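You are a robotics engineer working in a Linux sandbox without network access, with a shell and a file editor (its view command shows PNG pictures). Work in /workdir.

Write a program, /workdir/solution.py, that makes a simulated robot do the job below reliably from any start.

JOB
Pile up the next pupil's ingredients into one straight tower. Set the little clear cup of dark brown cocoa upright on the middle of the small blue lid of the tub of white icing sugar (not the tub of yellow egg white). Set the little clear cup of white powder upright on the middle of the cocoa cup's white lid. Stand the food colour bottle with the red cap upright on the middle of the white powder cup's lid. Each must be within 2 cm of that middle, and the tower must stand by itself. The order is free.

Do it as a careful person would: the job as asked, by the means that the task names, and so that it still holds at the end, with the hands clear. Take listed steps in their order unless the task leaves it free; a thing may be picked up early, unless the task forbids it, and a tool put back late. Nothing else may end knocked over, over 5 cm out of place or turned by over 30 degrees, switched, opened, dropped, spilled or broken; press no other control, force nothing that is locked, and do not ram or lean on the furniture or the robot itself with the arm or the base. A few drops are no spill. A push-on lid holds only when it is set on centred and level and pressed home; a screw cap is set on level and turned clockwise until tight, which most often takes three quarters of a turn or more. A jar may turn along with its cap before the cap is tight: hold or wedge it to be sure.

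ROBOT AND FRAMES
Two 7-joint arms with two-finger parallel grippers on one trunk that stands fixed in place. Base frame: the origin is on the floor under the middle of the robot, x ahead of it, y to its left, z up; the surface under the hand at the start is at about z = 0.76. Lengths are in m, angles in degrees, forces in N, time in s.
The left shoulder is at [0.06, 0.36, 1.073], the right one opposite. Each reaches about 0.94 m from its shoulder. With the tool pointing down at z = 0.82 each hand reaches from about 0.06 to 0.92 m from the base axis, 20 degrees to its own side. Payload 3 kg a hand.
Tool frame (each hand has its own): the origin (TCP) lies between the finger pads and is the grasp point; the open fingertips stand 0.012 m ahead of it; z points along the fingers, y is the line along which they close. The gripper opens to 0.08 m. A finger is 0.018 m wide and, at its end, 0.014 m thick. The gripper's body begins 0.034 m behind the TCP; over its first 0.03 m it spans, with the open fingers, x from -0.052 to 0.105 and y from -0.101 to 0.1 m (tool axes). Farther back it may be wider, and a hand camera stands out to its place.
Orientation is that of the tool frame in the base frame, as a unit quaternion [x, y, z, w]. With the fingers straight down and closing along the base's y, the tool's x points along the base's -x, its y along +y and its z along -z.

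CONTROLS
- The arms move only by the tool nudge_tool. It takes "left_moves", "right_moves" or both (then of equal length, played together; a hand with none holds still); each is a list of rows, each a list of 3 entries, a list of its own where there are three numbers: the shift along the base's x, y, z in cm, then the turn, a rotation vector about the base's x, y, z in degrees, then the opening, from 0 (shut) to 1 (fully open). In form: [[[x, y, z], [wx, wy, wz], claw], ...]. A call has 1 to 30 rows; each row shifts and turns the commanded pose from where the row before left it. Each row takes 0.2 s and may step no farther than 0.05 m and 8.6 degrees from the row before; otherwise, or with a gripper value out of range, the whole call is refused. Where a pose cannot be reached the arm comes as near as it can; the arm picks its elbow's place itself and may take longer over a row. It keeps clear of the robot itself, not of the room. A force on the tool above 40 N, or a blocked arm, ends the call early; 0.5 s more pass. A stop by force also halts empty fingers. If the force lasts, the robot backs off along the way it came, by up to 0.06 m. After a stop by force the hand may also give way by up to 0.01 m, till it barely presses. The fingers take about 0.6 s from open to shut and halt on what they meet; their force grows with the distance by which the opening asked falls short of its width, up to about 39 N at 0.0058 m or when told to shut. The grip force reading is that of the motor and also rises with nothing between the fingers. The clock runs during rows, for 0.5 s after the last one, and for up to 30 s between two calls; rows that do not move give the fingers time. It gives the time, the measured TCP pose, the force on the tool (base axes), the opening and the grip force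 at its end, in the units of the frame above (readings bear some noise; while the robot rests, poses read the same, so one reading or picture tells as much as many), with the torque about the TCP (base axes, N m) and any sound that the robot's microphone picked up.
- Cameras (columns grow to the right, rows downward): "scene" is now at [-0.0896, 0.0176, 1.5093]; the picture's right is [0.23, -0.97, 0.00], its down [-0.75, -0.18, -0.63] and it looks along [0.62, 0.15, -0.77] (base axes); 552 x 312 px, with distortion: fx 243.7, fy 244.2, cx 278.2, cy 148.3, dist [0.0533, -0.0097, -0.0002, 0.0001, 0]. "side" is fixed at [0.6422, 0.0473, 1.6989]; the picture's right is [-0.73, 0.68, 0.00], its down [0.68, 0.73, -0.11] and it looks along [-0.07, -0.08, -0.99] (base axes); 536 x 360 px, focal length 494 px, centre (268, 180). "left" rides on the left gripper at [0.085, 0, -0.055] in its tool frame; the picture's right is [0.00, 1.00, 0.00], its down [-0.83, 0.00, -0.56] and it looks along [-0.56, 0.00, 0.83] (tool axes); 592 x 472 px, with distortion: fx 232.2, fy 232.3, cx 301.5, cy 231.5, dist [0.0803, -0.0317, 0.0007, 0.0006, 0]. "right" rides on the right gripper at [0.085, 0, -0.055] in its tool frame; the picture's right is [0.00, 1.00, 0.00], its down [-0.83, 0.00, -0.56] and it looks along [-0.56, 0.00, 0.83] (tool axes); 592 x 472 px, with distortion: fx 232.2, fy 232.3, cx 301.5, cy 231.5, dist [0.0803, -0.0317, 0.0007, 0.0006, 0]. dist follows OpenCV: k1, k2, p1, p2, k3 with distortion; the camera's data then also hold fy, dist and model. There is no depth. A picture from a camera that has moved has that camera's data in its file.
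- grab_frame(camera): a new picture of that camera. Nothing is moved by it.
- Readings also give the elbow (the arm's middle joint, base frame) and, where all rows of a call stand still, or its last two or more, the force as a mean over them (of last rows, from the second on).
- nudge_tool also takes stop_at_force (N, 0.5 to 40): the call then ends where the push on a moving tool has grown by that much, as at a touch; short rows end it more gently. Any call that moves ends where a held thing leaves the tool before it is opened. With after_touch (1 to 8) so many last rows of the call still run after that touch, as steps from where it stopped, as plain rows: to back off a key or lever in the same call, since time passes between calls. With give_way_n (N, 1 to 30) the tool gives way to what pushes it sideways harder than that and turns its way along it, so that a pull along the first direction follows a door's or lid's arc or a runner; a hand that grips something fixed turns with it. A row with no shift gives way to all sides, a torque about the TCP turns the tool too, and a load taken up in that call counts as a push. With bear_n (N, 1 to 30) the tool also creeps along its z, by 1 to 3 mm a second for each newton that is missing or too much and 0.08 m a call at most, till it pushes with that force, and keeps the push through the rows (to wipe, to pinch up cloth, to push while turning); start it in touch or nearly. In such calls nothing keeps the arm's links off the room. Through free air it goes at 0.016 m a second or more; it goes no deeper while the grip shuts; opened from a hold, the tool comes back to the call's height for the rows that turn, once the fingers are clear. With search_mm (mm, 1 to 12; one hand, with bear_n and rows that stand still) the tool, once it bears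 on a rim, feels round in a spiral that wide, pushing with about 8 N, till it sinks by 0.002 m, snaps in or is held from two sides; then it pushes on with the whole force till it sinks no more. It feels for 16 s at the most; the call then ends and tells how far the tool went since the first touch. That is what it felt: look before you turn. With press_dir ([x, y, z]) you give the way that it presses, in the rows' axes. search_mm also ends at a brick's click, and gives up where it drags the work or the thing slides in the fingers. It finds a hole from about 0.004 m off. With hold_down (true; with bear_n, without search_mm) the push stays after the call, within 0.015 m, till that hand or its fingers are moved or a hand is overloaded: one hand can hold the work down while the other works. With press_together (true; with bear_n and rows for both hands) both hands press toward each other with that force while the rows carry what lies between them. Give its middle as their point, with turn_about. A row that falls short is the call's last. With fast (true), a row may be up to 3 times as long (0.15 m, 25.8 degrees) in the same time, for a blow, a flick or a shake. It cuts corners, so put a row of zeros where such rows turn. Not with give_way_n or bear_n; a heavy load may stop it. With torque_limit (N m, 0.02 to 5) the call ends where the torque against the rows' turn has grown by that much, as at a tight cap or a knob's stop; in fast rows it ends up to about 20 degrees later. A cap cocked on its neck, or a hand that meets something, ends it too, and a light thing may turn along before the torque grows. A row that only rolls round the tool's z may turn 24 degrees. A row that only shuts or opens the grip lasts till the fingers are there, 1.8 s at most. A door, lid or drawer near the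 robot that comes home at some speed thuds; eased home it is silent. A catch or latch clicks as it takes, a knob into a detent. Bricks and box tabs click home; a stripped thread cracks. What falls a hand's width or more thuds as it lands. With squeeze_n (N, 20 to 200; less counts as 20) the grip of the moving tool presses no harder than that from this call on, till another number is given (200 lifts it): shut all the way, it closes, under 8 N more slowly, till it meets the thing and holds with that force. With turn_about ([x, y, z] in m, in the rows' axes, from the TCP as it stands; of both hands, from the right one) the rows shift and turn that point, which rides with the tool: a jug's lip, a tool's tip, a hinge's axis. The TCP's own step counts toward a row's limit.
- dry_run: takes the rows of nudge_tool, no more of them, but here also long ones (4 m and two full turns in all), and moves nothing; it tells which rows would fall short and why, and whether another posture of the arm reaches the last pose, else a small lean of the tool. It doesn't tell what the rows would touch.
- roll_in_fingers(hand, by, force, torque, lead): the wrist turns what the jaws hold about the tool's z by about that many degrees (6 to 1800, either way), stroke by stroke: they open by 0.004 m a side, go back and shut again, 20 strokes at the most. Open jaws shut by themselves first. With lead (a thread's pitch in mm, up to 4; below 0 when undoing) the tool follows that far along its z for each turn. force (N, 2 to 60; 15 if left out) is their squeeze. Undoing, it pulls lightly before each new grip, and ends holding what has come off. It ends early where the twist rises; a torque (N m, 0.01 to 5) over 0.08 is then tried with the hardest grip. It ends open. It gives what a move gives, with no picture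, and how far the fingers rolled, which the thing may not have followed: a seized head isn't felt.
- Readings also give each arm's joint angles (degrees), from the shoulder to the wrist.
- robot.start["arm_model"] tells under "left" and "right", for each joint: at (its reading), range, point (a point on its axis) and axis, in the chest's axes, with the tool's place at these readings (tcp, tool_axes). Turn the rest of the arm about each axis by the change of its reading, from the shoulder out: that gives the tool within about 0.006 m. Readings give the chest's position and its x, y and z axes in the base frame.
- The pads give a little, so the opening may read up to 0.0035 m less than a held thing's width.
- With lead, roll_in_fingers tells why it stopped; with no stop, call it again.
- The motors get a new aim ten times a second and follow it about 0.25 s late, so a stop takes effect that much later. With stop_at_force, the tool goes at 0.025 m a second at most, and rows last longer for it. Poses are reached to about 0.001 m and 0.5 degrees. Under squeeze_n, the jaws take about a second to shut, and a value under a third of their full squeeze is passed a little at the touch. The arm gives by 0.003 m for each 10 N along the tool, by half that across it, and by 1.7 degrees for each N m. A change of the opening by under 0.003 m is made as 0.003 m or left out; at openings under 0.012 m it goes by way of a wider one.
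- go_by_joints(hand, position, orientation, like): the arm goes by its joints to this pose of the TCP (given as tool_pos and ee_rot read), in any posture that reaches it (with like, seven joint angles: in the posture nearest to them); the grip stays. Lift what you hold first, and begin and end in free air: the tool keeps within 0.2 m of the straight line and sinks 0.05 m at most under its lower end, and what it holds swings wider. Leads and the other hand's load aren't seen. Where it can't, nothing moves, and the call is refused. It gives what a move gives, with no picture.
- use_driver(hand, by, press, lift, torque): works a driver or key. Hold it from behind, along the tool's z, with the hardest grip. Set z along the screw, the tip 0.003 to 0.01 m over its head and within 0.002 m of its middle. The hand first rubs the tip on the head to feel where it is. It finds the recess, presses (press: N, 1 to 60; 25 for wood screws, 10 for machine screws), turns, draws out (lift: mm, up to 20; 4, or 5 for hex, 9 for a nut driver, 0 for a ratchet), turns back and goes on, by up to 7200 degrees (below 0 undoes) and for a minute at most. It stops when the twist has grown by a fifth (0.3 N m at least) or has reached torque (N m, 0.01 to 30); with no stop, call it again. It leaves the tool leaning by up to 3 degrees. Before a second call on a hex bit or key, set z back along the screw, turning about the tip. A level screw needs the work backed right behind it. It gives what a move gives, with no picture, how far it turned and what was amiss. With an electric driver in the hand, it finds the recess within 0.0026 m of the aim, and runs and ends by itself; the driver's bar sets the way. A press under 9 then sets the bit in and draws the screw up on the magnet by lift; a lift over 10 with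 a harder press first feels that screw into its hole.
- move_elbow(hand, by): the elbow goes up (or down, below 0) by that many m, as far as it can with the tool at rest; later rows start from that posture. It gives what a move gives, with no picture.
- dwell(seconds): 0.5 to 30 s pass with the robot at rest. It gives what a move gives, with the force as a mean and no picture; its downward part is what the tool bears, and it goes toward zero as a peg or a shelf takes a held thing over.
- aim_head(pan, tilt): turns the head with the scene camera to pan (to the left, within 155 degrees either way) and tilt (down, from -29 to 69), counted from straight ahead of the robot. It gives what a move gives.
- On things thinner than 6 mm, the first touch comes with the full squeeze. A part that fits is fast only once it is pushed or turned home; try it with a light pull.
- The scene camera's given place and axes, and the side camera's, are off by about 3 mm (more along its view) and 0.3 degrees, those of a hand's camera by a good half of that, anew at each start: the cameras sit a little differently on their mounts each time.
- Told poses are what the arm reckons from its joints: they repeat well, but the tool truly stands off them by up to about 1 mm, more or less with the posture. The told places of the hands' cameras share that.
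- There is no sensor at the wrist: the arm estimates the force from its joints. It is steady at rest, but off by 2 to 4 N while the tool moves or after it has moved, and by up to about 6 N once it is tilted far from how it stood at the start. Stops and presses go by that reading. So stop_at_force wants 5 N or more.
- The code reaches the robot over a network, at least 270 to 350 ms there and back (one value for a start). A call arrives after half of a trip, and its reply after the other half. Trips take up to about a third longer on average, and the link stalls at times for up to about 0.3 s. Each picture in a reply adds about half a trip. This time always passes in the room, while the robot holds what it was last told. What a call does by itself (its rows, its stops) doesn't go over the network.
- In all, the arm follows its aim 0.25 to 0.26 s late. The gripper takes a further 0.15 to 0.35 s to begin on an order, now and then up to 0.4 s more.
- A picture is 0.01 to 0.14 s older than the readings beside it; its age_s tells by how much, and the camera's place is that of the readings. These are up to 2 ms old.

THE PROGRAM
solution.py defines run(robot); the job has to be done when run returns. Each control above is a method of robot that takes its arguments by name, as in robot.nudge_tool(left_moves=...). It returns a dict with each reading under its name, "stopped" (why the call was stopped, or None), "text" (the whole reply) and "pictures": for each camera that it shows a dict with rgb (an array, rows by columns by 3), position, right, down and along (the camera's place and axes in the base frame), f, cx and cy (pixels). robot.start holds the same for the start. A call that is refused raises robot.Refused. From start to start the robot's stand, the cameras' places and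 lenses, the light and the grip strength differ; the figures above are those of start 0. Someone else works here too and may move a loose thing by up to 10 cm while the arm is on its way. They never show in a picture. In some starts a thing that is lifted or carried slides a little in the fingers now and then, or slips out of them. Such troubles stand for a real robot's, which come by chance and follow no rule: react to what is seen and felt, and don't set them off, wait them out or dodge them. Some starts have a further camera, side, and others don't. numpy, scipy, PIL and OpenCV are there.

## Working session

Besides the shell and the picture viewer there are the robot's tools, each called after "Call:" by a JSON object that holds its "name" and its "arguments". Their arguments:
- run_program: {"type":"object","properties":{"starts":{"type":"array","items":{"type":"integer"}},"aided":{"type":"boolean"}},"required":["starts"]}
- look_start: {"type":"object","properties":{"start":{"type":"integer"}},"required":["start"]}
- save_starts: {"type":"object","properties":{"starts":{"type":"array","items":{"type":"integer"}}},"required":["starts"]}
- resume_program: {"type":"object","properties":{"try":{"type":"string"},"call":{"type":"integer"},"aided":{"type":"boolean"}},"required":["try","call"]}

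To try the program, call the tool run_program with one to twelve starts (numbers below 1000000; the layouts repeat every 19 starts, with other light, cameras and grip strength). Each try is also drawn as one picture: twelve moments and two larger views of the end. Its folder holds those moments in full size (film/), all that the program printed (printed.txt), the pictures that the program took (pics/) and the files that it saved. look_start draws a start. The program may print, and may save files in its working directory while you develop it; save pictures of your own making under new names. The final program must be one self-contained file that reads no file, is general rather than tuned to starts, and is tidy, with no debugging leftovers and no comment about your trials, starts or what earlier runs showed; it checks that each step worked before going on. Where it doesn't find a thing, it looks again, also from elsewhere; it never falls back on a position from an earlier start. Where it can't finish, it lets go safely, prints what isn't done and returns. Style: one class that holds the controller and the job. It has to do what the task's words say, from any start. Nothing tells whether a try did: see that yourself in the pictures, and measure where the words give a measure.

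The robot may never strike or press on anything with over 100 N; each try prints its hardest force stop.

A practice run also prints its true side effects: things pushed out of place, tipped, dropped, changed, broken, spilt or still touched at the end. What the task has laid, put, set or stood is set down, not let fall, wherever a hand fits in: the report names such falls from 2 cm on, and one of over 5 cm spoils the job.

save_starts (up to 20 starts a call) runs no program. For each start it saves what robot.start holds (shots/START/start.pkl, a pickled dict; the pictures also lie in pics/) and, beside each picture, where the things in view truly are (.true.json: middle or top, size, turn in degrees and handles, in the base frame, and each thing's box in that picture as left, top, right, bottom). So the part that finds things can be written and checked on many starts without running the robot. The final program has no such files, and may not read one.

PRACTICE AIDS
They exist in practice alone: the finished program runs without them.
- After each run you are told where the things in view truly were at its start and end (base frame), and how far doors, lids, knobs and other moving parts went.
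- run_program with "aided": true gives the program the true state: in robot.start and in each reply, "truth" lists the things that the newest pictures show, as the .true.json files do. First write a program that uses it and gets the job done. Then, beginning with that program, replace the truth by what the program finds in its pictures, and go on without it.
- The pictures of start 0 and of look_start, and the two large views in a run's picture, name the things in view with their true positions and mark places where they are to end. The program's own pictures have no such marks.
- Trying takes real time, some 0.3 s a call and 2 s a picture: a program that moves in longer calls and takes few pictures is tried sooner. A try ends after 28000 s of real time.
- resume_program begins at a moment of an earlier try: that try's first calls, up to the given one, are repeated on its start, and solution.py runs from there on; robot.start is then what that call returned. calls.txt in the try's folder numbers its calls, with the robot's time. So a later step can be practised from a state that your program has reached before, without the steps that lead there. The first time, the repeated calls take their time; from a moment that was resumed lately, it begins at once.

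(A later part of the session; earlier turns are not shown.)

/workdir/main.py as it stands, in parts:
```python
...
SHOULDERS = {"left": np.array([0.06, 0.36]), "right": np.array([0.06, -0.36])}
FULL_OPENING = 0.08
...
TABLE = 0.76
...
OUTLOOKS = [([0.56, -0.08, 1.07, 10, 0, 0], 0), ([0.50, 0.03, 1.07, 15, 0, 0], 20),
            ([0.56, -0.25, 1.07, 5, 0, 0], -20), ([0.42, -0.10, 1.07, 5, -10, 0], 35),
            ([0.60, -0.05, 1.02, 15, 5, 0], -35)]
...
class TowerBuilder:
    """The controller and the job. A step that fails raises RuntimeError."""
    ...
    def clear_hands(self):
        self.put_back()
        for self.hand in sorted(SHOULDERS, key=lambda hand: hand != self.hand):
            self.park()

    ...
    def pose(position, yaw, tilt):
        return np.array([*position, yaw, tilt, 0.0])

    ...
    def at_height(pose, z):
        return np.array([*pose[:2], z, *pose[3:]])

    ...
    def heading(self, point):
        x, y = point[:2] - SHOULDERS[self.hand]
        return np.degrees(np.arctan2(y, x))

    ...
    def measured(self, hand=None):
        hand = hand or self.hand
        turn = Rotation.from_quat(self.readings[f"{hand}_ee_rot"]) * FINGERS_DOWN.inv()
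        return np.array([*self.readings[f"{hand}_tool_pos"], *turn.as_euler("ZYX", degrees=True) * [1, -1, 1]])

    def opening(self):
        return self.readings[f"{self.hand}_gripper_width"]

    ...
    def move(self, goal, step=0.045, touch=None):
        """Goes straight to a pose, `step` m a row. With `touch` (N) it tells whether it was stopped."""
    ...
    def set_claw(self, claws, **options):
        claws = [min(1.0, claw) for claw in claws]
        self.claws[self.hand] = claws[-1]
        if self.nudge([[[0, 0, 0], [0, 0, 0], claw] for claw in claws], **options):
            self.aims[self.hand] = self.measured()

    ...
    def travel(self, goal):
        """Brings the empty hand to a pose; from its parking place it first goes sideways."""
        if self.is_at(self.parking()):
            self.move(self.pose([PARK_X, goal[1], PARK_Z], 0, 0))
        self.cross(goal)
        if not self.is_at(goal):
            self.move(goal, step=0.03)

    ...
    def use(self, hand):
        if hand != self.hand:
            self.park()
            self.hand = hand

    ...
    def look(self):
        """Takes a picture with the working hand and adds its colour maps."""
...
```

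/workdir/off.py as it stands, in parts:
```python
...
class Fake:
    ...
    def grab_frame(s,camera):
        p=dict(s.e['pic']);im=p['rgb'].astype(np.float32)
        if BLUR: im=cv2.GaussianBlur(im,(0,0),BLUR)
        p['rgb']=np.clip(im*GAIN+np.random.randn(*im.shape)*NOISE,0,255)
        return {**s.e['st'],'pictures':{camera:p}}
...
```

View /workdir/v/rel.png

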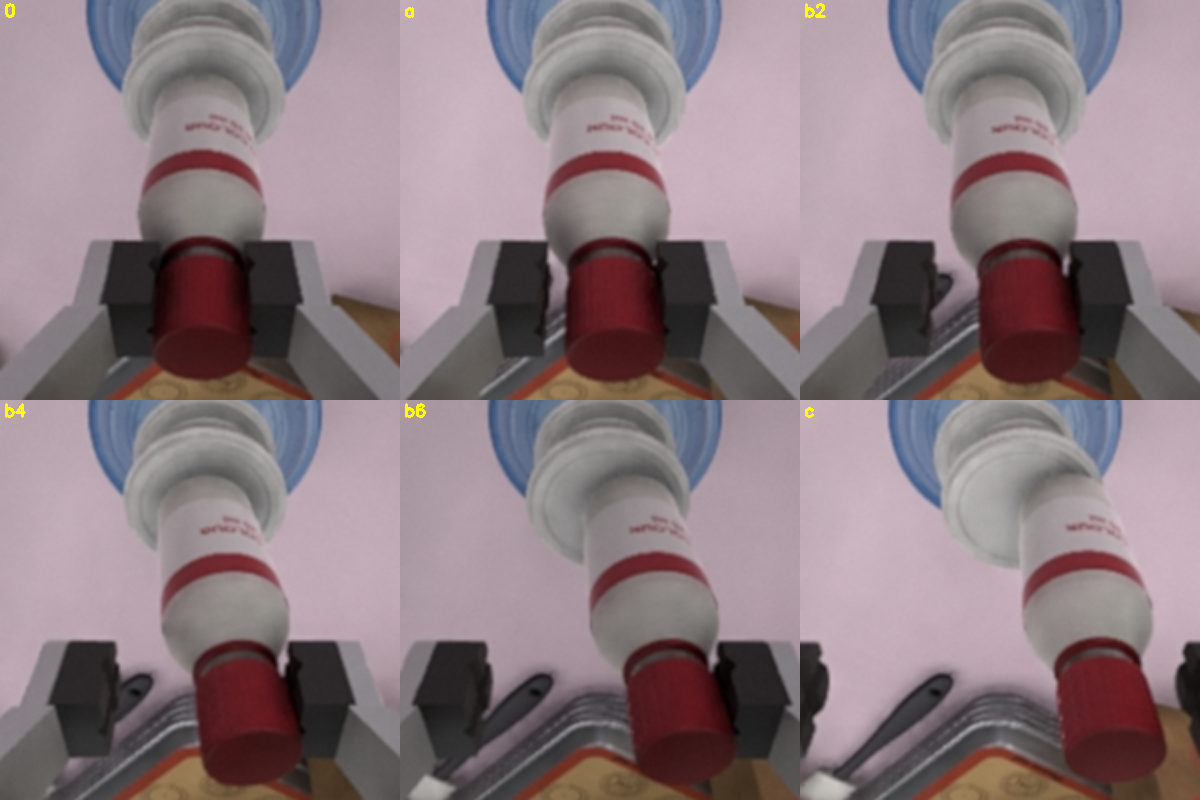

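```bash
cd /workdir && for d in runs/004_start*; do echo $d; grep RESULT $d/printed.txt; done; grep -E "^(grip|ease|open|touch|up) " runs/004_start101/printed.txt | cut -c1-150; for s in 201 202; do grep -E "check_tower|choose" runs/006_start$s/dev.log; done
```

```text
runs/004_start100
RESULT cocoa portion cup [0.52, 0.051, 0.833] 0 [0.52, 0.05, 0.818]
RESULT cream of tartar portion cup [0.52, 0.049, 0.864] 0 [0.52, 0.05, 0.818]
RESULT red food colour bottle [0.52, 0.051, 0.921] 0 [0.52, 0.05, 0.818]
runs/004_start101
RESULT cocoa portion cup [0.621, 0.05, 0.833] 0 [0.62, 0.05, 0.818]
RESULT cream of tartar portion cup [0.62, 0.049, 0.864] 0 [0.62, 0.05, 0.818]
RESULT red food colour bottle [0.619, 0.05, 0.921] 0 [0.62, 0.05, 0.818]
runs/004_start102
RESULT cocoa portion cup [0.57, 0.05, 0.833] 0 [0.57, 0.05, 0.818]
RESULT cream of tartar portion cup [0.571, 0.049, 0.864] 0 [0.57, 0.05, 0.818]
RESULT red food colour bottle [0.57, 0.05, 0.921] 0 [0.57, 0.05, 0.818]
runs/004_start103
RESULT cocoa portion cup [0.57, -0.001, 0.833] 0 [0.57, 0.0, 0.818]
RESULT cream of tartar portion cup [0.569, 0.0, 0.864] 0 [0.57, 0.0, 0.818]
RESULT red food colour bottle [0.57, 0.0, 0.921] 0 [0.57, 0.0, 0.818]
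runs/004_start104
RESULT cocoa portion cup [0.52, 0.051, 0.833] 0 [0.52, 0.05, 0.818]
RESULT cream of tartar portion cup [0.519, 0.05, 0.864] 0 [0.52, 0.05, 0.818]
RESULT red food colour bottle [0.52, 0.05, 0.921] 0 [0.52, 0.05, 0.818]
runs/004_start105
RESULT cocoa portion cup [0.619, 0.05, 0.833] 0 [0.62, 0.05, 0.818]
RESULT cream of tartar portion cup [0.62, 0.049, 0.864] 0 [0.62, 0.05, 0.818]
RESULT red food colour bottle [0.619, 0.05, 0.921] 0 [0.62, 0.05, 0.818]
runs/004_start106
RESULT cocoa portion cup [0.57, 0.05, 0.833] 0 [0.57, 0.05, 0.818]
RESULT cream of tartar portion cup [0.57, 0.049, 0.864] 0 [0.57, 0.05, 0.818]
RESULT red food colour bottle [0.57, 0.051, 0.921] 0 [0.57, 0.05, 0.818]
runs/004_start107
RESULT cocoa portion cup [0.571, 0.0, 0.833] 0 [0.57, 0.0, 0.818]
RESULT cream of tartar portion cup [0.569, 0.0, 0.864] 0 [0.57, 0.0, 0.818]
RESULT red food colour bottle [0.569, 0.0, 0.921] 0 [0.57, 0.0, 0.818]
grip l 23.2 [0.7994, 0.1001, 0.7784] F [-0.2, 0.4, 2.4] w 0.0494 18.5 rel [ 1. -0. -4.] tilt 0 foot 0.76 
touch l 36.7 [0.6198, 0.051, 0.837] F [0.0, 0.4, 0.2] w 0.0494 17.6 rel [ 0.  0. -4.] tilt 0 foot 0.819 stopped in row 16 (left hand): the force on th
ease l 39.3 [0.6199, 0.0509, 0.837] F [0.2, 0.3, 0.0] w 0.0543 0.0 rel [ 1. -1. -4.] tilt 0 foot 0.819 
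open l 41.0 [0.6199, 0.0509, 0.837] F [0.2, 0.3, -0.1] w 0.0733 0.1 rel [ 1. -1. -4.] tilt 0 foot 0.819 
up l 42.6 [0.6196, 0.051, 0.8892] F [-0.5, 0.3, 0.1] w 0.0733 0.0 rel [  1.  -1. -56.] tilt 0 foot 0.819 
grip r 59.9 [0.8192, -0.0506, 0.7781] F [-0.4, -0.2, 0.9] w 0.0498 18.5 rel [ 1. -0. -4.] tilt 0 foot 0.76 
touch r 72.3 [0.6187, 0.0488, 0.8675] F [2.6, 1.0, 2.2] w 0.0498 18.2 rel [ 1.  0. -5.] tilt 0 foot 0.849 stopped in row 13 (right hand): the force on
ease r 74.0 [0.6187, 0.0487, 0.8675] F [2.8, 1.0, 1.3] w 0.0547 0.0 rel [ 1.  0. -4.] tilt 0 foot 0.849 
open r 75.6 [0.6187, 0.0487, 0.8675] F [2.8, 1.0, 1.3] w 0.0737 0.0 rel [ 1.  0. -4.] tilt 0 foot 0.849 
up r 77.3 [0.6177, 0.0487, 0.9185] F [0.9, 1.1, 1.5] w 0.0737 0.1 rel [  2.   0. -54.] tilt 0 foot 0.849 
grip r 91.0 [0.6494, -0.1205, 0.8392] F [0.7, 1.7, 1.7] w 0.0194 19.2 rel [  1.   1. -37.] tilt 0 foot 0.76 
touch r 103.0 [0.6186, 0.0495, 0.9588] F [-0.1, 0.8, 3.1] w 0.0194 18.5 rel [  0.   1. -38.] tilt 0 foot 0.88 stopped in row 11 (right hand): the forc
ease r 105.3 [0.6185, 0.0495, 0.9587] F [-0.2, 0.9, 1.6] w 0.0243 0.1 rel [  0.   1. -38.] tilt 0 foot 0.88 
open r 107.0 [0.6185, 0.0495, 0.9587] F [0.0, 0.8, 1.7] w 0.0433 0.1 rel [  0.   1. -38.] tilt 0 foot 0.88 
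up r 108.6 [0.6185, 0.0492, 1.0046] F [0.1, 0.1, -0.1] w 0.0433 0.0 rel [  0.   1. -84.] tilt 0 foot 0.88 
[11.6] check_tower (0.00s) done 0 laid 0 offsets [0. 0. 0. 0. 0. 0. 0. 0.]
[27.0] choose (0.01s) [ 0.7502  0.0983  0.7778 -5.765   0.      0.    ]
[42.3] choose (0.00s) [  0.5697   0.05     0.8368 -61.308    0.       0.    ]
[71.5] check_tower (0.08s) done 1 laid 1 offsets [ 0.      0.      0.0007 -0.0006  0.      0.      0.      0.    ]
[74.0] choose (0.01s) [ 0.7707 -0.05    0.7778 23.5663 10.      0.    ]
[88.7] choose (0.00s) [ 0.5711  0.0491  0.8668 38.7541 10.      0.    ]
[110.0] check_tower (0.09s) done 2 laid 2 offsets [ 0.      0.      0.0007 -0.0006  0.0013 -0.0003  0.      0.    ]
[112.9] choose (0.01s) [ 0.6004 -0.1203  0.838  38.9202  0.      0.    ]
[128.2] choose (0.00s) [ 0.5712  0.0493  0.957  38.7747  0.      0.    ]
[149.8] check_tower (0.09s) done 3 laid 3 offsets [ 0.      0.      0.0007 -0.0006  0.0013 -0.0003  0.0026 -0.    ]
[10.2] check_tower (0.00s) done 0 laid 0 offsets [0. 0. 0. 0. 0. 0. 0. 0.]
[24.4] choose (0.01s) [  0.7524   0.0488   0.7778 -24.2016   0.       0.    ]
[38.7] choose (0.00s) [  0.5693   0.       0.8368 -65.2547   0.       0.    ]
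[67.6] check_tower (0.08s) done 1 laid 1 offsets [ 0.      0.     -0.0007  0.0003  0.      0.      0.      0.    ]
[70.1] choose (0.01s) [ 0.7704 -0.0986  0.7778 20.2017  0.      0.    ]
[84.6] choose (0.00s) [ 0.5696  0.001   0.8668 35.2542  0.      0.    ]
[104.8] check_tower (0.09s) done 2 laid 2 offsets [ 0.      0.     -0.0007  0.0003  0.0003  0.0023  0.      0.    ]
[108.4] choose (0.01s) [ 0.6    -0.1694  0.838  49.4411  0.      0.    ]
[124.4] choose (0.00s) [ 0.5697  0.003   0.957  35.3019  0.      0.    ]
[145.5] check_tower (0.10s) done 3 laid 3 offsets [ 0.      0.     -0.0007  0.0003  0.0003  0.0023  0.0006  0.0046]
```

```bash
cd /workdir && sed -n 66,76p runs/006_start203/calls.txt; cat > exp2.py <<'EOF'


def run(robot):
    b = TowerBuilder(robot)
    def truth(name="red food colour bottle"):
        r = robot.grab_frame(camera="right")
        T = r["truth"]
        T = T.get("things", T) if isinstance(T, dict) else T
        t = [x for x in T if x["name"] == name][0]
        return np.array(t["centre"]), t["tilt"]
    yaw = b.measured()[3]
    ydir = np.array([-np.sin(np.radians(yaw)), np.cos(np.radians(yaw)), 0])
    for squeeze, grip, lift in [(20, .078, 0), (35, .078, 0), (20, .078, 1), (35, .078, 1), (20, .080, 1), (35, .080, 1), (35, .076, 1), (20, .078, 1)]:
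        c0, _ = truth()
        g = b.pose([c0[0] - .001, c0[1] - .001, TABLE + grip], yaw, 0)
        b.move(g, step=0.006)
        b.set_claw([0.0], squeeze_n=squeeze)
        w = b.opening()
        if lift:
            b.move(b.at_height(g, g[2] + 0.008), step=0.004)
            b.move(b.at_height(g, g[2] - 0.01), step=0.001, touch=5)
        c1, t1 = truth()
        claw = w / FULL_OPENING
        b.set_claw([claw + 0.02, claw + 0.02, claw + 0.06, claw + 0.1, claw + 0.14])
        c2, t2 = truth()
        b.set_claw([claw + 0.18, claw + 0.24, claw + 0.3, claw + 0.4, claw + .5, claw + .6, 1])
        c3, t3 = truth()
        print(squeeze, grip, lift, w, "tilt", t1, t2, t3, "dy", round((c2 - c1) @ ydir, 4), round((c3 - c1) @ ydir, 4))
EOF
cat main.py exp2.py > solution.py
```

```text
66 110.7 s nudge_tool
67 111.0 s grab_frame
68 111.6 s dry_run
69 113.1 s nudge_tool
70 114.3 s nudge_tool
71 114.7 s grab_frame
72 116.0 s nudge_tool
73 118.6 s nudge_tool
74 120.6 s nudge_tool
75 121.0 s grab_frame
76 122.9 s nudge_tool
```

Call:
{"name": "resume_program", "arguments": {"try": "006_start203", "call": 73, "aided": true}}

```text
start 203: the program ran to its end; ended at 237 s after 76 calls; force stops 0; side effects: none; picture: runs/009_start203/film.png
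truly, at the start (base frame, m): cocoa portion cup middle [0.7, 0.1, 0.774], turned -90.0 degrees; small blue lid middle [0.52, 0.05, 0.818], turned -90.0 degrees; cream of tartar portion cup middle [0.72, -0.05, 0.774], turned -90.0 degrees; white lid middle [0.7, 0.1, 0.789], turned -90.0 degrees; red food colour bottle middle [0.55, -0.12, 0.801], turned -90.0 degrees; white lid middle [0.72, -0.05, 0.789], turned -90.0 degrees; dial middle [0.62, -0.27, 0.808], turned to 0.0 degrees (shut 0.0, open 355.0); lid middle [0.55, -0.12, 0.838], turned -90.0 degrees; lid middle [0.74, -0.305, 0.838], turned -82.0 degrees; kitchen timer middle [0.62, -0.27, 0.777], turned -100.0 degrees; lid middle [0.8, -0.25, 0.838], turned -74.0 degrees; green food colour bottle middle [0.74, -0.305, 0.801], turned -82.0 degrees; lid middle [0.8, -0.305, 0.838], turned -66.0 degrees; clamshell lid middle [0.633, 0.425, 1.026], turned to 180.0 degrees (shut 0.0, open 180.0); blue food colour bottle middle [0.8, -0.25, 0.801], turned -74.0 degrees; yellow food colour bottle middle [0.8, -0.305, 0.801], turned -66.0 degrees
truly, at the end (base frame, m): cocoa portion cup middle [0.52, 0.05, 0.833], turned -131.0 degrees; small blue lid middle [0.52, 0.05, 0.818], turned -90.0 degrees; cream of tartar portion cup middle [0.521, 0.051, 0.864], turned -74.0 degrees; white lid middle [0.52, 0.05, 0.848], turned -131.0 degrees; red food colour bottle middle [0.572, -0.145, 0.801], turned -93.0 degrees; white lid middle [0.521, 0.051, 0.878], turned -74.0 degrees; lid middle [0.572, -0.145, 0.838], turned -93.0 degrees; dial middle [0.62, -0.27, 0.808], turned to 0.0 degrees (shut 0.0, open 355.0); kitchen timer middle [0.62, -0.27, 0.777], turned -100.0 degrees; icing sugar tub middle [0.52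, 0.05, 0.788], turned -90.0 degrees; lid middle [0.74, -0.305, 0.838], turned -82.0 degrees; green food colour bottle middle [0.74, -0.305, 0.801], turned -82.0 degrees; lid middle [0.8, -0.25, 0.838], turned -74.0 degrees; clamshell lid middle [0.633, 0.425, 1.026], turned to 180.0 degrees (shut 0.0, open 180.0); blue food colour bottle middle [0.8, -0.25, 0.801], turned -74.0 degrees; lid middle [0.8, -0.305, 0.838], turned -66.0 degrees
truly, parts that move: dial turns from 0 (shut) to 355 (open) degrees: 0 at the start, 0 to 0 on the way, 0 at the end; clamshell lid turns from 0 (shut) to 180 (open) degrees: 180 at the start, 180 to 180 on the way, 180 at the end; kitchen scale tare button slides from 0 (shut) to 2 (open) mm: -0 at the start, -0 to -0 on the way, -0 at the end; white mixer whisk turns from 0 (shut) to 360 (open) degrees: 0 at the start, 0 to 0 on the way, 0 at the end
20 0.078 0 0.019 tilt 0 0 0 dy 0.0 0.0
35 0.078 0 0.0188 tilt 1 3 3 dy -0.0042 -0.0291
20 0.078 1 0.0202 tilt 2 0 0 dy -0.0001 -0.0001
35 0.078 1 0.0188 tilt 0 0 0 dy -0.0022 -0.0022
20 0.08 1 0.0192 tilt 0 0 0 dy 0.0 0.0
35 0.08 1 0.019 tilt 0 0 0 dy 0.0 0.0
35 0.076 1 0.019 tilt 0 0 0 dy 0.0 0.0
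20 0.078 1 0.0192 tilt 0 0 0 dy 0.0 0.0
```

```bash
cd /workdir && grep -nE " (55\.1|57\.4|102\.2|103\.8) s" runs/006_start200/calls.txt; cat > exp1.py <<'EOF'


def run(robot):
    b = TowerBuilder(robot)
    b.hand = min(SHOULDERS, key=lambda h: b.readings[h + "_gripper_width"])
    claw = b.opening() / FULL_OPENING
    b.claws[b.hand] = 0
    def rep(tag):
        r = robot.grab_frame(camera=b.hand)
        T = r.get("truth", [])
        T = T.get("things", T) if isinstance(T, dict) else T
        t = [x for x in T if x["name"] in ("cocoa portion cup", "cream of tartar portion cup", "small blue lid") and x["centre"][2] > 0.81]
        print(tag, b.opening(), [(x["centre"], x.get("tilt")) for x in t])
    rep("0")
    b.set_claw([claw + 0.02, claw + 0.02, claw + 0.06]); rep("a")
    for k in (.12, .18, .24, .3, .4):
        b.set_claw([claw + k]); rep(k)
    b.move(b.at_height(b.aims[b.hand], b.aims[b.hand][2] + .05), step=.015); rep("up")
EOF
cat main.py exp1.py > solution.py
```

```text
31:31 55.1 s nudge_tool
32:32 57.4 s nudge_tool
58:58 102.2 s nudge_tool
59:59 103.8 s nudge_tool
```

Call:
{"name": "resume_program", "arguments": {"try": "006_start200", "call": 58, "aided": true}}

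```text
start 200: the program ran to its end; ended at 116 s after 15 calls; force stops 0; side effects: none; picture: runs/010_start200/film.png
truly, at the start (base frame, m): cocoa portion cup middle [0.8, 0.1, 0.774], turned -90.0 degrees; small blue lid middle [0.62, 0.05, 0.818], turned -90.0 degrees; cream of tartar portion cup middle [0.82, -0.05, 0.774], turned -90.0 degrees; white lid middle [0.8, 0.1, 0.789], turned -90.0 degrees; red food colour bottle middle [0.65, -0.12, 0.801], turned -90.0 degrees; white lid middle [0.82, -0.05, 0.789], turned -90.0 degrees; lid middle [0.65, -0.12, 0.838], turned -90.0 degrees; dial middle [0.72, -0.27, 0.808], turned to 0.0 degrees (shut 0.0, open 355.0); kitchen timer middle [0.72, -0.27, 0.777], turned -100.0 degrees; lid middle [0.84, -0.305, 0.838], turned -82.0 degrees; icing sugar tub middle [0.62, 0.05, 0.788], turned -90.0 degrees; green food colour bottle middle [0.84, -0.305, 0.801], turned -82.0 degrees; lid middle [0.9, -0.25, 0.838], turned -74.0 degrees; clamshell lid middle [0.734, 0.425, 1.026], turned to 180.0 degrees (shut 0.0, open 180.0); lid middle [0.9, -0.305, 0.838], turned -66.0 degrees; blue food colour bottle middle [0.9, -0.25, 0.801], turned -74.0 degrees
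truly, at the end (base frame, m): cocoa portion cup middle [0.624, 0.054, 0.833], turned -55.0 degrees; small blue lid middle [0.624, 0.054, 0.818], turned -90.0 degrees; cream of tartar portion cup middle [0.629, 0.05, 0.864], turned -77.0 degrees; white lid middle [0.624, 0.054, 0.848], turned -55.0 degrees; red food colour bottle middle [0.65, -0.12, 0.801], turned -90.0 degrees; white lid middle [0.629, 0.05, 0.878], turned -77.0 degrees; icing sugar tub middle [0.624, 0.054, 0.788], turned -90.0 degrees; lid middle [0.65, -0.12, 0.838], turned -90.0 degrees; clamshell lid middle [0.734, 0.425, 1.026], turned to 180.0 degrees (shut 0.0, open 180.0); dial middle [0.72, -0.27, 0.808], turned to 0.0 degrees (shut 0.0, open 355.0); kitchen timer middle [0.72, -0.27, 0.777], turned -100.0 degrees; paper gift bag middle [0.74, 0.431, 0.894]; clear clamshell box middle [0.736, 0.426, 0.846], turned 112.0 degrees; black handled spatula middle [0.96, 0.182, 0.766], turned -87.0 degrees; piping template sheet middle [0.757, 0.434, 0.897], its own corners [[0.722, 0.517, 0.76], [0.789, 0.35, 0.76], [0.781, 0.347, 1.036], [0.713, 0.514, 1.036]], 15% lying open; lid middle [0.9, -0.25, 0.838], turned -74.0 degrees
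truly, parts that move: dial turns from 0 (shut) to 355 (open) degrees: 0 at the start, 0 to 0 on the way, 0 at the end; clamshell lid turns from 0 (shut) to 180 (open) degrees: 180 at the start, 180 to 180 on the way, 180 at the end; white mixer whisk turns from 0 (shut) to 360 (open) degrees: 0 at the start, 0 to 0 on the way, 0 at the end; white mixer planetary hub turns from 0 (shut) to 360 (open) degrees: -0 at the start, -0 to -0 on the way, -0 at the end
0 0.0497 [([0.624, 0.054, 0.833], 0), ([0.624, 0.054, 0.818], 0), ([0.625, 0.053, 0.864], 1)]
a 0.0546 [([0.624, 0.054, 0.833], 0), ([0.624, 0.054, 0.818], 0), ([0.627, 0.052, 0.864], 1)]
0.12 0.0595 [([0.624, 0.054, 0.833], 0), ([0.624, 0.054, 0.818], 0), ([0.628, 0.05, 0.864], 1)]
0.18 0.0644 [([0.624, 0.054, 0.833], 0), ([0.624, 0.054, 0.818], 0), ([0.629, 0.05, 0.864], 1)]
0.24 0.0686 [([0.624, 0.054, 0.833], 0), ([0.624, 0.054, 0.818], 0), ([0.629, 0.049, 0.864], 1)]
0.3 0.0735 [([0.624, 0.054, 0.833], 0), ([0.624, 0.054, 0.818], 0), ([0.629, 0.05, 0.864], 0)]
0.4 0.0794 [([0.624, 0.054, 0.833], 0), ([0.624, 0.054, 0.818], 0), ([0.629, 0.05, 0.864], 0)]
up 0.0794 [([0.624, 0.054, 0.833], 0), ([0.624, 0.054, 0.818], 0), ([0.629, 0.05, 0.864], 0)]
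```

Call:
{"name": "resume_program", "arguments": {"try": "006_start200", "call": 31, "aided": true}}

```text
start 200: the program ran to its end; ended at 70 s after 15 calls; force stops 0; side effects: none; picture: runs/011_start200/film.png
truly, at the start (base frame, m): cocoa portion cup middle [0.8, 0.1, 0.774], turned -90.0 degrees; small blue lid middle [0.62, 0.05, 0.818], turned -90.0 degrees; cream of tartar portion cup middle [0.82, -0.05, 0.774], turned -90.0 degrees; white lid middle [0.8, 0.1, 0.789], turned -90.0 degrees; red food colour bottle middle [0.65, -0.12, 0.801], turned -90.0 degrees; white lid middle [0.82, -0.05, 0.789], turned -90.0 degrees; lid middle [0.65, -0.12, 0.838], turned -90.0 degrees; dial middle [0.72, -0.27, 0.808], turned to 0.0 degrees (shut 0.0, open 355.0); kitchen timer middle [0.72, -0.27, 0.777], turned -100.0 degrees; lid middle [0.84, -0.305, 0.838], turned -82.0 degrees; icing sugar tub middle [0.62, 0.05, 0.788], turned -90.0 degrees; green food colour bottle middle [0.84, -0.305, 0.801], turned -82.0 degrees; lid middle [0.9, -0.25, 0.838], turned -74.0 degrees; clamshell lid middle [0.734, 0.425, 1.026], turned to 180.0 degrees (shut 0.0, open 180.0); lid middle [0.9, -0.305, 0.838], turned -66.0 degrees; blue food colour bottle middle [0.9, -0.25, 0.801], turned -74.0 degrees
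truly, at the end (base frame, m): cocoa portion cup middle [0.622, 0.052, 0.833], turned -55.0 degrees; small blue lid middle [0.621, 0.051, 0.818], turned -90.0 degrees; cream of tartar portion cup middle [0.82, -0.05, 0.774], turned -90.0 degrees; white lid middle [0.622, 0.052, 0.848], turned -55.0 degrees; red food colour bottle middle [0.65, -0.12, 0.801], turned -90.0 degrees; white lid middle [0.82, -0.05, 0.789], turned -90.0 degrees; icing sugar tub middle [0.621, 0.051, 0.788], turned -90.0 degrees; lid middle [0.65, -0.12, 0.838], turned -90.0 degrees; dial middle [0.72, -0.27, 0.808], turned to 0.0 degrees (shut 0.0, open 355.0); kitchen timer middle [0.72, -0.27, 0.777], turned -100.0 degrees; black handled spatula middle [0.96, 0.182, 0.766], turned -87.0 degrees; clear clamshell box middle [0.736, 0.426, 0.846], turned 112.0 degrees; paper gift bag middle [0.74, 0.431, 0.894]; piping template sheet middle [0.757, 0.434, 0.897], its own corners [[0.722, 0.517, 0.76], [0.789, 0.35, 0.76], [0.781, 0.347, 1.036], [0.713, 0.514, 1.036]], 15% lying open; lid middle [0.9, -0.25, 0.838], turned -74.0 degrees; clamshell lid middle [0.734, 0.425, 1.026], turned to 180.0 degrees (shut 0.0, open 180.0)
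truly, parts that move: dial turns from 0 (shut) to 355 (open) degrees: 0 at the start, 0 to 0 on the way, 0 at the end; clamshell lid turns from 0 (shut) to 180 (open) degrees: 180 at the start, 180 to 180 on the way, 180 at the end; white mixer whisk turns from 0 (shut) to 360 (open) degrees: 0 at the start, 0 to 0 on the way, 0 at the end; white mixer planetary hub turns from 0 (shut) to 360 (open) degrees: -0 at the start, -0 to -0 on the way, -0 at the end
0 0.0493 [([0.621, 0.051, 0.833], 0), ([0.62, 0.05, 0.818], 0)]
a 0.0542 [([0.621, 0.051, 0.833], 0), ([0.62, 0.05, 0.818], 0)]
0.12 0.0584 [([0.621, 0.051, 0.833], 0), ([0.62, 0.05, 0.818], 0)]
0.18 0.0633 [([0.621, 0.051, 0.833], 0), ([0.62, 0.05, 0.818], 0)]
0.24 0.0683 [([0.621, 0.051, 0.833], 0), ([0.62, 0.05, 0.818], 0)]
0.3 0.0731 [([0.622, 0.052, 0.833], 0), ([0.621, 0.051, 0.818], 0)]
0.4 0.0801 [([0.622, 0.052, 0.833], 0), ([0.621, 0.051, 0.818], 0)]
up 0.0801 [([0.622, 0.052, 0.833], 0), ([0.621, 0.051, 0.818], 0)]
```

```bash
cd /workdir && cat > exp3.py <<'EOF'


def run(robot):
    b = TowerBuilder(robot)
    rng = np.random.default_rng()
    def truth(name="red food colour bottle"):
        T = b.readings["truth"]
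        T = T.get("things", T) if isinstance(T, dict) else T
        t = [x for x in T if x["name"] == name][0]
        return np.array(t["centre"]), t["tilt"]
    b.clear_hands(); b.use("right")
    b.travel(np.array(OUTLOOKS[0][0], float)); b.look()
    c0, _ = truth(); home = c0.copy()
    yaw = b.heading(c0) + 15
    b.travel(b.pose([*c0[:2], .88], yaw, 0)); b.look()
    out = open("trials.txt", "w")
    for k in range(36):
        squeeze, grip = [(20, .078), (20, .080), (35, .078), (20, .076), (35, .080), (20, .082)][k % 6]
        c0, t0 = truth()
        if t0 > 20: break
        yaw = b.heading(home) + 15 + rng.uniform(-10, 10)
        ydir = np.array([-np.sin(np.radians(yaw)), np.cos(np.radians(yaw)), 0])
        off = rng.uniform(-.0015, .0015, 2)
        g = b.pose([*(c0[:2] + off), TABLE + grip], yaw, 0)
        try:
            b.move(g, step=0.01)
            b.set_claw([0.0], squeeze_n=squeeze)
            w = b.opening(); z = b.measured()[2] - TABLE
            g[:2] += np.clip(home[:2] - c0[:2], -.02, .02)
            b.move(b.at_height(b.aims["right"], g[2] + 0.005), step=0.004)
            b.move(b.at_height(g, g[2] + 0.005), step=0.01)
            b.move(b.at_height(g, g[2] - 0.01), step=0.001, touch=5)
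        except RuntimeError as e:
            print("trouble", e, file=out); b.set_claw([1]); continue
        c1, t1 = truth(); w1 = b.opening()
        claw = w1 / FULL_OPENING
        b.set_claw([claw + 0.02, claw + 0.02, claw + 0.06, claw + 0.1, claw + 0.14])
        c2, t2 = truth()
        b.set_claw([claw + 0.18, claw + 0.24, claw + 0.3, claw + 0.4, claw + .5, claw + .6, 1])
        c3, t3 = truth()
        print(squeeze, grip, round(z, 4), w, w1, "tilt", t1, t2, t3, "dy", round((c2 - c1) @ ydir, 4), round((c3 - c1) @ ydir, 4), file=out, flush=True)
EOF
cat main.py exp3.py > solution.py
```

```text
(no output)
```

Call:
{"name": "run_program", "arguments": {"starts": [200,201,202,203], "aided": true}}

```text
start 200: the program ran to its end; ended at 524 s after 262 calls; force stops 0; side effects: none; picture: runs/012_start200/film.png
truly, at the start (base frame, m): cocoa portion cup middle [0.8, 0.1, 0.774], turned -90.0 degrees; small blue lid middle [0.62, 0.05, 0.818], turned -90.0 degrees; cream of tartar portion cup middle [0.82, -0.05, 0.774], turned -90.0 degrees; white lid middle [0.8, 0.1, 0.789], turned -90.0 degrees; red food colour bottle middle [0.65, -0.12, 0.801], turned -90.0 degrees; white lid middle [0.82, -0.05, 0.789], turned -90.0 degrees; lid middle [0.65, -0.12, 0.838], turned -90.0 degrees; dial middle [0.72, -0.27, 0.808], turned to 0.0 degrees (shut 0.0, open 355.0); kitchen timer middle [0.72, -0.27, 0.777], turned -100.0 degrees; lid middle [0.84, -0.305, 0.838], turned -82.0 degrees; icing sugar tub middle [0.62, 0.05, 0.788], turned -90.0 degrees; green food colour bottle middle [0.84, -0.305, 0.801], turned -82.0 degrees; lid middle [0.9, -0.25, 0.838], turned -74.0 degrees; clamshell lid middle [0.734, 0.425,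 1.026], turned to 180.0 degrees (shut 0.0, open 180.0); lid middle [0.9, -0.305, 0.838], turned -66.0 degrees; blue food colour bottle middle [0.9, -0.25, 0.801], turned -74.0 degrees
truly, at the end (base frame, m): cocoa portion cup middle [0.8, 0.1, 0.774], turned -90.0 degrees; small blue lid middle [0.62, 0.05, 0.818], turned -90.0 degrees; cream of tartar portion cup middle [0.82, -0.05, 0.774], turned -90.0 degrees; white lid middle [0.8, 0.1, 0.789], turned -90.0 degrees; red food colour bottle middle [0.65, -0.12, 0.801], turned -111.0 degrees; white lid middle [0.82, -0.05, 0.789], turned -90.0 degrees; lid middle [0.65, -0.12, 0.838], turned -111.0 degrees; dial middle [0.72, -0.27, 0.808], turned to 0.0 degrees (shut 0.0, open 355.0); kitchen timer middle [0.72, -0.27, 0.777], turned -100.0 degrees; icing sugar tub middle [0.62, 0.05, 0.788], turned -90.0 degrees; lid middle [0.84, -0.305, 0.838], turned -82.0 degrees; green food colour bottle middle [0.84, -0.305, 0.801], turned -82.0 degrees; lid middle [0.9, -0.25, 0.838], turned -74.0 degrees; blue food colour bottle middle [0.9, -0.25, 0.801], turned -74.0 degrees; lid middle [0.9, -0.305, 0.838], turned -66.0 degrees; yellow food colour bottle middle [0.9, -0.305, 0.801], turned -66.0 degrees
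truly, parts that move: dial turns from 0 (shut) to 355 (open) degrees: 0 at the start, 0 to 0 on the way, 0 at the end; clamshell lid turns from 0 (shut) to 180 (open) degrees: 180 at the start, 180 to 180 on the way, 180 at the end

start 201: the program ran to its end; ended at 533 s after 262 calls; force stops 0; side effects: none; picture: runs/012_start201/film.png
truly, at the start (base frame, m): cocoa portion cup middle [0.75, 0.1, 0.774], turned -90.0 degrees; small blue lid middle [0.57, 0.05, 0.818], turned -90.0 degrees; cream of tartar portion cup middle [0.77, -0.05, 0.774], turned -90.0 degrees; white lid middle [0.75, 0.1, 0.789], turned -90.0 degrees; red food colour bottle middle [0.6, -0.12, 0.801], turned -90.0 degrees; white lid middle [0.77, -0.05, 0.789], turned -90.0 degrees; clamshell lid middle [0.684, 0.425, 1.026], turned to 180.0 degrees (shut 0.0, open 180.0); paper gift bag middle [0.69, 0.431, 0.894]; piping template sheet middle [0.707, 0.434, 0.897], its own corners [[0.672, 0.517, 0.76], [0.739, 0.35, 0.76], [0.731, 0.347, 1.036], [0.663, 0.514, 1.036]], 15% lying open; lid middle [0.6, -0.12, 0.838], turned -90.0 degrees; dial middle [0.67, -0.27, 0.808], turned to 0.0 degrees (shut 0.0, open 355.0); icing sugar tub middle [0.57, 0.05, 0.788], turned -90.0 degrees; paper gift bag middle [0.901, 0.391, 0.937]; kitchen timer middle [0.67, -0.27, 0.777], turned -100.0 degrees; lid middle [0.79, -0.305, 0.838], turned -82.0 degrees; green food colour bottle middle [0.79, -0.305, 0.801], turned -82.0 degrees
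truly, at the end (base frame, m): cocoa portion cup middle [0.75, 0.1, 0.774], turned -90.0 degrees; small blue lid middle [0.57, 0.05, 0.818], turned -90.0 degrees; cream of tartar portion cup middle [0.77, -0.05, 0.774], turned -90.0 degrees; white lid middle [0.75, 0.1, 0.789], turned -90.0 degrees; red food colour bottle middle [0.6, -0.12, 0.801], turned -95.0 degrees; white lid middle [0.77, -0.05, 0.789], turned -90.0 degrees; lid middle [0.6, -0.12, 0.838], turned -95.0 degrees; dial middle [0.67, -0.27, 0.808], turned to 0.0 degrees (shut 0.0, open 355.0); kitchen timer middle [0.67, -0.27, 0.777], turned -100.0 degrees; icing sugar tub middle [0.57, 0.05, 0.788], turned -90.0 degrees; lid middle [0.79, -0.305, 0.838], turned -82.0 degrees; green food colour bottle middle [0.79, -0.305, 0.801], turned -82.0 degrees; lid middle [0.85, -0.25, 0.838], turned -74.0 degrees; blue food colour bottle middle [0.85, -0.25, 0.801], turned -74.0 degrees; clamshell lid middle [0.684, 0.425, 1.026], turned to 180.0 degrees (shut 0.0, open 180.0); lid middle [0.85, -0.305, 0.838], turned -66.0 degrees
truly, parts that move: clamshell lid turns from 0 (shut) to 180 (open) degrees: 180 at the start, 180 to 180 on the way, 180 at the end; dial turns from 0 (shut) to 355 (open) degrees: 0 at the start, 0 to 0 on the way, 0 at the end; kitchen scale tare button slides from 0 (shut) to 2 (open) mm: -0 at the start, -0 to -0 on the way, -0 at the end

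start 202: the program ran to its end; ended at 46 s after 24 calls; force stops 0; side effects: colour red tipped; picture: runs/012_start202/film.png
truly, at the start (base frame, m): cocoa portion cup middle [0.75, 0.05, 0.774], turned -90.0 degrees; small blue lid middle [0.57, 0.0, 0.818], turned -90.0 degrees; cream of tartar portion cup middle [0.77, -0.1, 0.774], turned -90.0 degrees; white lid middle [0.75, 0.05, 0.789], turned -90.0 degrees; red food colour bottle middle [0.6, -0.17, 0.801], turned -90.0 degrees; white lid middle [0.77, -0.1, 0.789], turned -90.0 degrees; clamshell lid middle [0.684, 0.375, 1.026], turned to 180.0 degrees (shut 0.0, open 180.0); paper gift bag middle [0.69, 0.381, 0.894]; piping template sheet middle [0.707, 0.384, 0.897], its own corners [[0.672, 0.467, 0.76], [0.739, 0.3, 0.76], [0.731, 0.297, 1.036], [0.663, 0.464, 1.036]], 15% lying open; dial middle [0.67, -0.32, 0.808], turned to 0.0 degrees (shut 0.0, open 355.0); lid middle [0.6, -0.17, 0.838], turned -90.0 degrees; kitchen timer middle [0.67, -0.32, 0.777], turned -100.0 degrees; lid middle [0.79, -0.355, 0.838], turned -82.0 degrees; paper gift bag middle [0.901, 0.341, 0.937]; piping template sheet middle [0.918, 0.343, 0.938], its own corners [[0.896, 0.43, 0.801], [0.939, 0.255, 0.801], [0.93, 0.253, 1.076], [0.886, 0.428, 1.076]], 15% lying open; green food colour bottle middle [0.79, -0.355, 0.801], turned -82.0 degrees
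truly, at the end (base frame, m): cocoa portion cup middle [0.75, 0.05, 0.774], turned -90.0 degrees; small blue lid middle [0.57, 0.0, 0.818], turned -90.0 degrees; cream of tartar portion cup middle [0.77, -0.1, 0.774], turned -90.0 degrees; white lid middle [0.75, 0.05, 0.789], turned -90.0 degrees; red food colour bottle middle [0.625, -0.199, 0.776], turned -155.0 degrees; white lid middle [0.77, -0.1, 0.789], turned -90.0 degrees; lid middle [0.609, -0.166, 0.776], turned -155.0 degrees; dial middle [0.67, -0.32, 0.808], turned to 0.0 degrees (shut 0.0, open 355.0); kitchen timer middle [0.67, -0.32, 0.777], turned -100.0 degrees; icing sugar tub middle [0.57, 0.0, 0.788], turned -90.0 degrees; lid middle [0.79, -0.355, 0.838], turned -82.0 degrees; green food colour bottle middle [0.79, -0.355, 0.801], turned -82.0 degrees; lid middle [0.85, -0.3, 0.838], turned -74.0 degrees; blue food colour bottle middle [0.85, -0.3, 0.801], turned -74.0 degrees; clamshell lid middle [0.684, 0.375, 1.026], turned to 180.0 degrees (shut 0.0, open 180.0); lid middle [0.85, -0.355, 0.838], turned -66.0 degrees
truly, parts that move: clamshell lid turns from 0 (shut) to 180 (open) degrees: 180 at the start, 180 to 180 on the way, 180 at the end; dial turns from 0 (shut) to 355 (open) degrees: 0 at the start, 0 to 0 on the way, 0 at the end; kitchen scale tare button slides from 0 (shut) to 2 (open) mm: -0 at the start, -0 to -0 on the way, -0 at the end

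start 203: the program ran to its end; ended at 532 s after 262 calls; force stops 0; side effects: none; picture: runs/012_start203/film.png
truly, at the start (base frame, m): cocoa portion cup middle [0.7, 0.1, 0.774], turned -90.0 degrees; small blue lid middle [0.52, 0.05, 0.818], turned -90.0 degrees; cream of tartar portion cup middle [0.72, -0.05, 0.774], turned -90.0 degrees; white lid middle [0.7, 0.1, 0.789], turned -90.0 degrees; red food colour bottle middle [0.55, -0.12, 0.801], turned -90.0 degrees; white lid middle [0.72, -0.05, 0.789], turned -90.0 degrees; dial middle [0.62, -0.27, 0.808], turned to 0.0 degrees (shut 0.0, open 355.0); lid middle [0.55, -0.12, 0.838], turned -90.0 degrees; lid middle [0.74, -0.305, 0.838], turned -82.0 degrees; kitchen timer middle [0.62, -0.27, 0.777], turned -100.0 degrees; lid middle [0.8, -0.25, 0.838], turned -74.0 degrees; green food colour bottle middle [0.74, -0.305, 0.801], turned -82.0 degrees; lid middle [0.8, -0.305, 0.838], turned -66.0 degrees; clamshell lid middle [0.633, 0.425, 1.026], turned to 180.0 degrees (shut 0.0, open 180.0); blue food colour bottle middle [0.8, -0.25, 0.801], turned -74.0 degrees; yellow food colour bottle middle [0.8, -0.305, 0.801], turned -66.0 degrees
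truly, at the end (base frame, m): cocoa portion cup middle [0.7, 0.1, 0.774], turned -90.0 degrees; small blue lid middle [0.52, 0.05, 0.818], turned -90.0 degrees; cream of tartar portion cup middle [0.72, -0.05, 0.774], turned -90.0 degrees; white lid middle [0.7, 0.1, 0.789], turned -90.0 degrees; red food colour bottle middle [0.55, -0.12, 0.801], turned -85.0 degrees; white lid middle [0.72, -0.05, 0.789], turned -90.0 degrees; lid middle [0.55, -0.12, 0.838], turned -85.0 degrees; dial middle [0.62, -0.27, 0.808], turned to 0.0 degrees (shut 0.0, open 355.0); kitchen timer middle [0.62, -0.27, 0.777], turned -100.0 degrees; icing sugar tub middle [0.52, 0.05, 0.788], turned -90.0 degrees; clamshell lid middle [0.633, 0.425, 1.026], turned to 180.0 degrees (shut 0.0, open 180.0); lid middle [0.74, -0.305, 0.838], turned -82.0 degrees; green food colour bottle middle [0.74, -0.305, 0.801], turned -82.0 degrees; lid middle [0.8, -0.25, 0.838], turned -74.0 degrees; blue food colour bottle middle [0.8, -0.25, 0.801], turned -74.0 degrees; lid middle [0.8, -0.305, 0.838], turned -66.0 degrees
truly, parts that move: dial turns from 0 (shut) to 355 (open) degrees: 0 at the start, 0 to 0 on the way, 0 at the end; clamshell lid turns from 0 (shut) to 180 (open) degrees: 180 at the start, 180 to 180 on the way, 180 at the end; kitchen scale tare button slides from 0 (shut) to 2 (open) mm: -0 at the start, -0 to -0 on the way, -0 at the end
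```

```bash
cd /workdir; cat runs/012_start202/trials.txt; echo; cat runs/012_start20[013]/trials.txt | awk '{k=$1" "$2; n[k]++; w[k]=w[k]" "$5; if ($11>0.0015||$11<-0.0015||$12>0.0015||$12<-0.0015) {c[k]++; print}} END{for(k in n) print k, n[k], "cling", c[k]+0, w[k]}' | sort
```

```text
20 0.078 0.0779 0.0189 0.0189 tilt 0 2 0 dy -0.0042 -0.0312
20 0.08 0.08 0.0004 0.0004 tilt 90 90 90 dy 0.0 0.0

20 0.076 0.0781 0.0189 0.0189 tilt 1 0 0 dy 0.0022 0.0022
20 0.076 0.0782 0.0189 0.0189 tilt 1 0 0 dy 0.0022 0.0022
20 0.076 18 cling 2  0.0189 0.0189 0.0192 0.0192 0.0189 0.0192 0.0192 0.0189 0.0192 0.0192 0.0192 0.0192 0.0192 0.0192 0.0192 0.0192 0.0192 0.0192
20 0.078 0.0781 0.0192 0.0192 tilt 0 0 0 dy -0.0042 -0.0042
20 0.078 0.0781 0.0192 0.0192 tilt 1 3 2 dy -0.0036 -0.0288
20 0.078 0.0782 0.0189 0.0189 tilt 0 3 0 dy -0.0036 -0.0306
20 0.078 0.0782 0.0189 0.0189 tilt 1 4 4 dy 0.0028 0.0269
20 0.078 0.0783 0.019 0.019 tilt 1 0 0 dy 0.0056 0.0056
20 0.078 0.0784 0.0189 0.0189 tilt 1 4 4 dy -0.0036 -0.0283
20 0.078 0.0784 0.0192 0.0192 tilt 1 2 0 dy -0.0052 -0.0166
20 0.078 0.0785 0.0189 0.0189 tilt 0 2 3 dy -0.0036 -0.0283
20 0.078 18 cling 8  0.0192 0.0192 0.0192 0.0189 0.0192 0.0189 0.0189 0.0189 0.0192 0.0189 0.0189 0.0192 0.0192 0.019 0.019 0.019 0.0188 0.0192
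20 0.08 0.0799 0.0189 0.0189 tilt 2 3 3 dy -0.005 -0.0297
20 0.08 0.0814 0.0217 0.0189 tilt 2 0 0 dy -0.0044 -0.0044
20 0.08 0.0816 0.0224 0.022 tilt 18 14 0 dy -0.0028 -0.0134
20 0.08 18 cling 3  0.022 0.0192 0.0189 0.0189 0.0192 0.0189 0.0189 0.0189 0.0192 0.0189 0.0192 0.0189 0.0192 0.0192 0.0192 0.0192 0.0192 0.0192
20 0.082 18 cling 0  0.0189 0.0189 0.0189 0.0189 0.0192 0.0192 0.0189 0.0192 0.0189 0.0189 0.0189 0.0192 0.0192 0.0192 0.0192 0.0192 0.0192 0.0192
35 0.078 0.0779 0.0192 0.019 tilt 2 4 4 dy 0.0036 0.0288
35 0.078 0.078 0.0185 0.0185 tilt 1 4 4 dy 0.0036 0.0288
35 0.078 0.078 0.0189 0.0189 tilt 0 4 3 dy 0.0031 0.0283
35 0.078 0.078 0.019 0.019 tilt 1 4 4 dy 0.0036 0.0291
35 0.078 0.0781 0.0185 0.0185 tilt 2 5 4 dy 0.0042 0.029
35 0.078 0.0781 0.0188 0.0188 tilt 1 4 4 dy 0.0036 0.0283
35 0.078 0.0781 0.0189 0.0189 tilt 1 4 4 dy 0.0028 0.0283
35 0.078 0.0781 0.0189 0.0189 tilt 2 5 4 dy -0.0036 -0.0286
35 0.078 0.0781 0.0192 0.0192 tilt 1 4 3 dy 0.0042 0.029
35 0.078 0.0782 0.0189 0.0189 tilt 1 0 0 dy -0.0058 -0.0058
35 0.078 0.0784 0.019 0.019 tilt 0 0 0 dy -0.0028 -0.0028
35 0.078 18 cling 11  0.0185 0.0185 0.0189 0.0189 0.0189 0.0192 0.0189 0.0189 0.0189 0.0192 0.0189 0.0189 0.0188 0.019 0.019 0.0192 0.019 0.019
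35 0.08 18 cling 0  0.0189 0.0189 0.0189 0.0189 0.0189 0.0189 0.0189 0.0189 0.0189 0.0189 0.0189 0.0189 0.0192 0.019 0.0192 0.0192 0.019 0.0188
```

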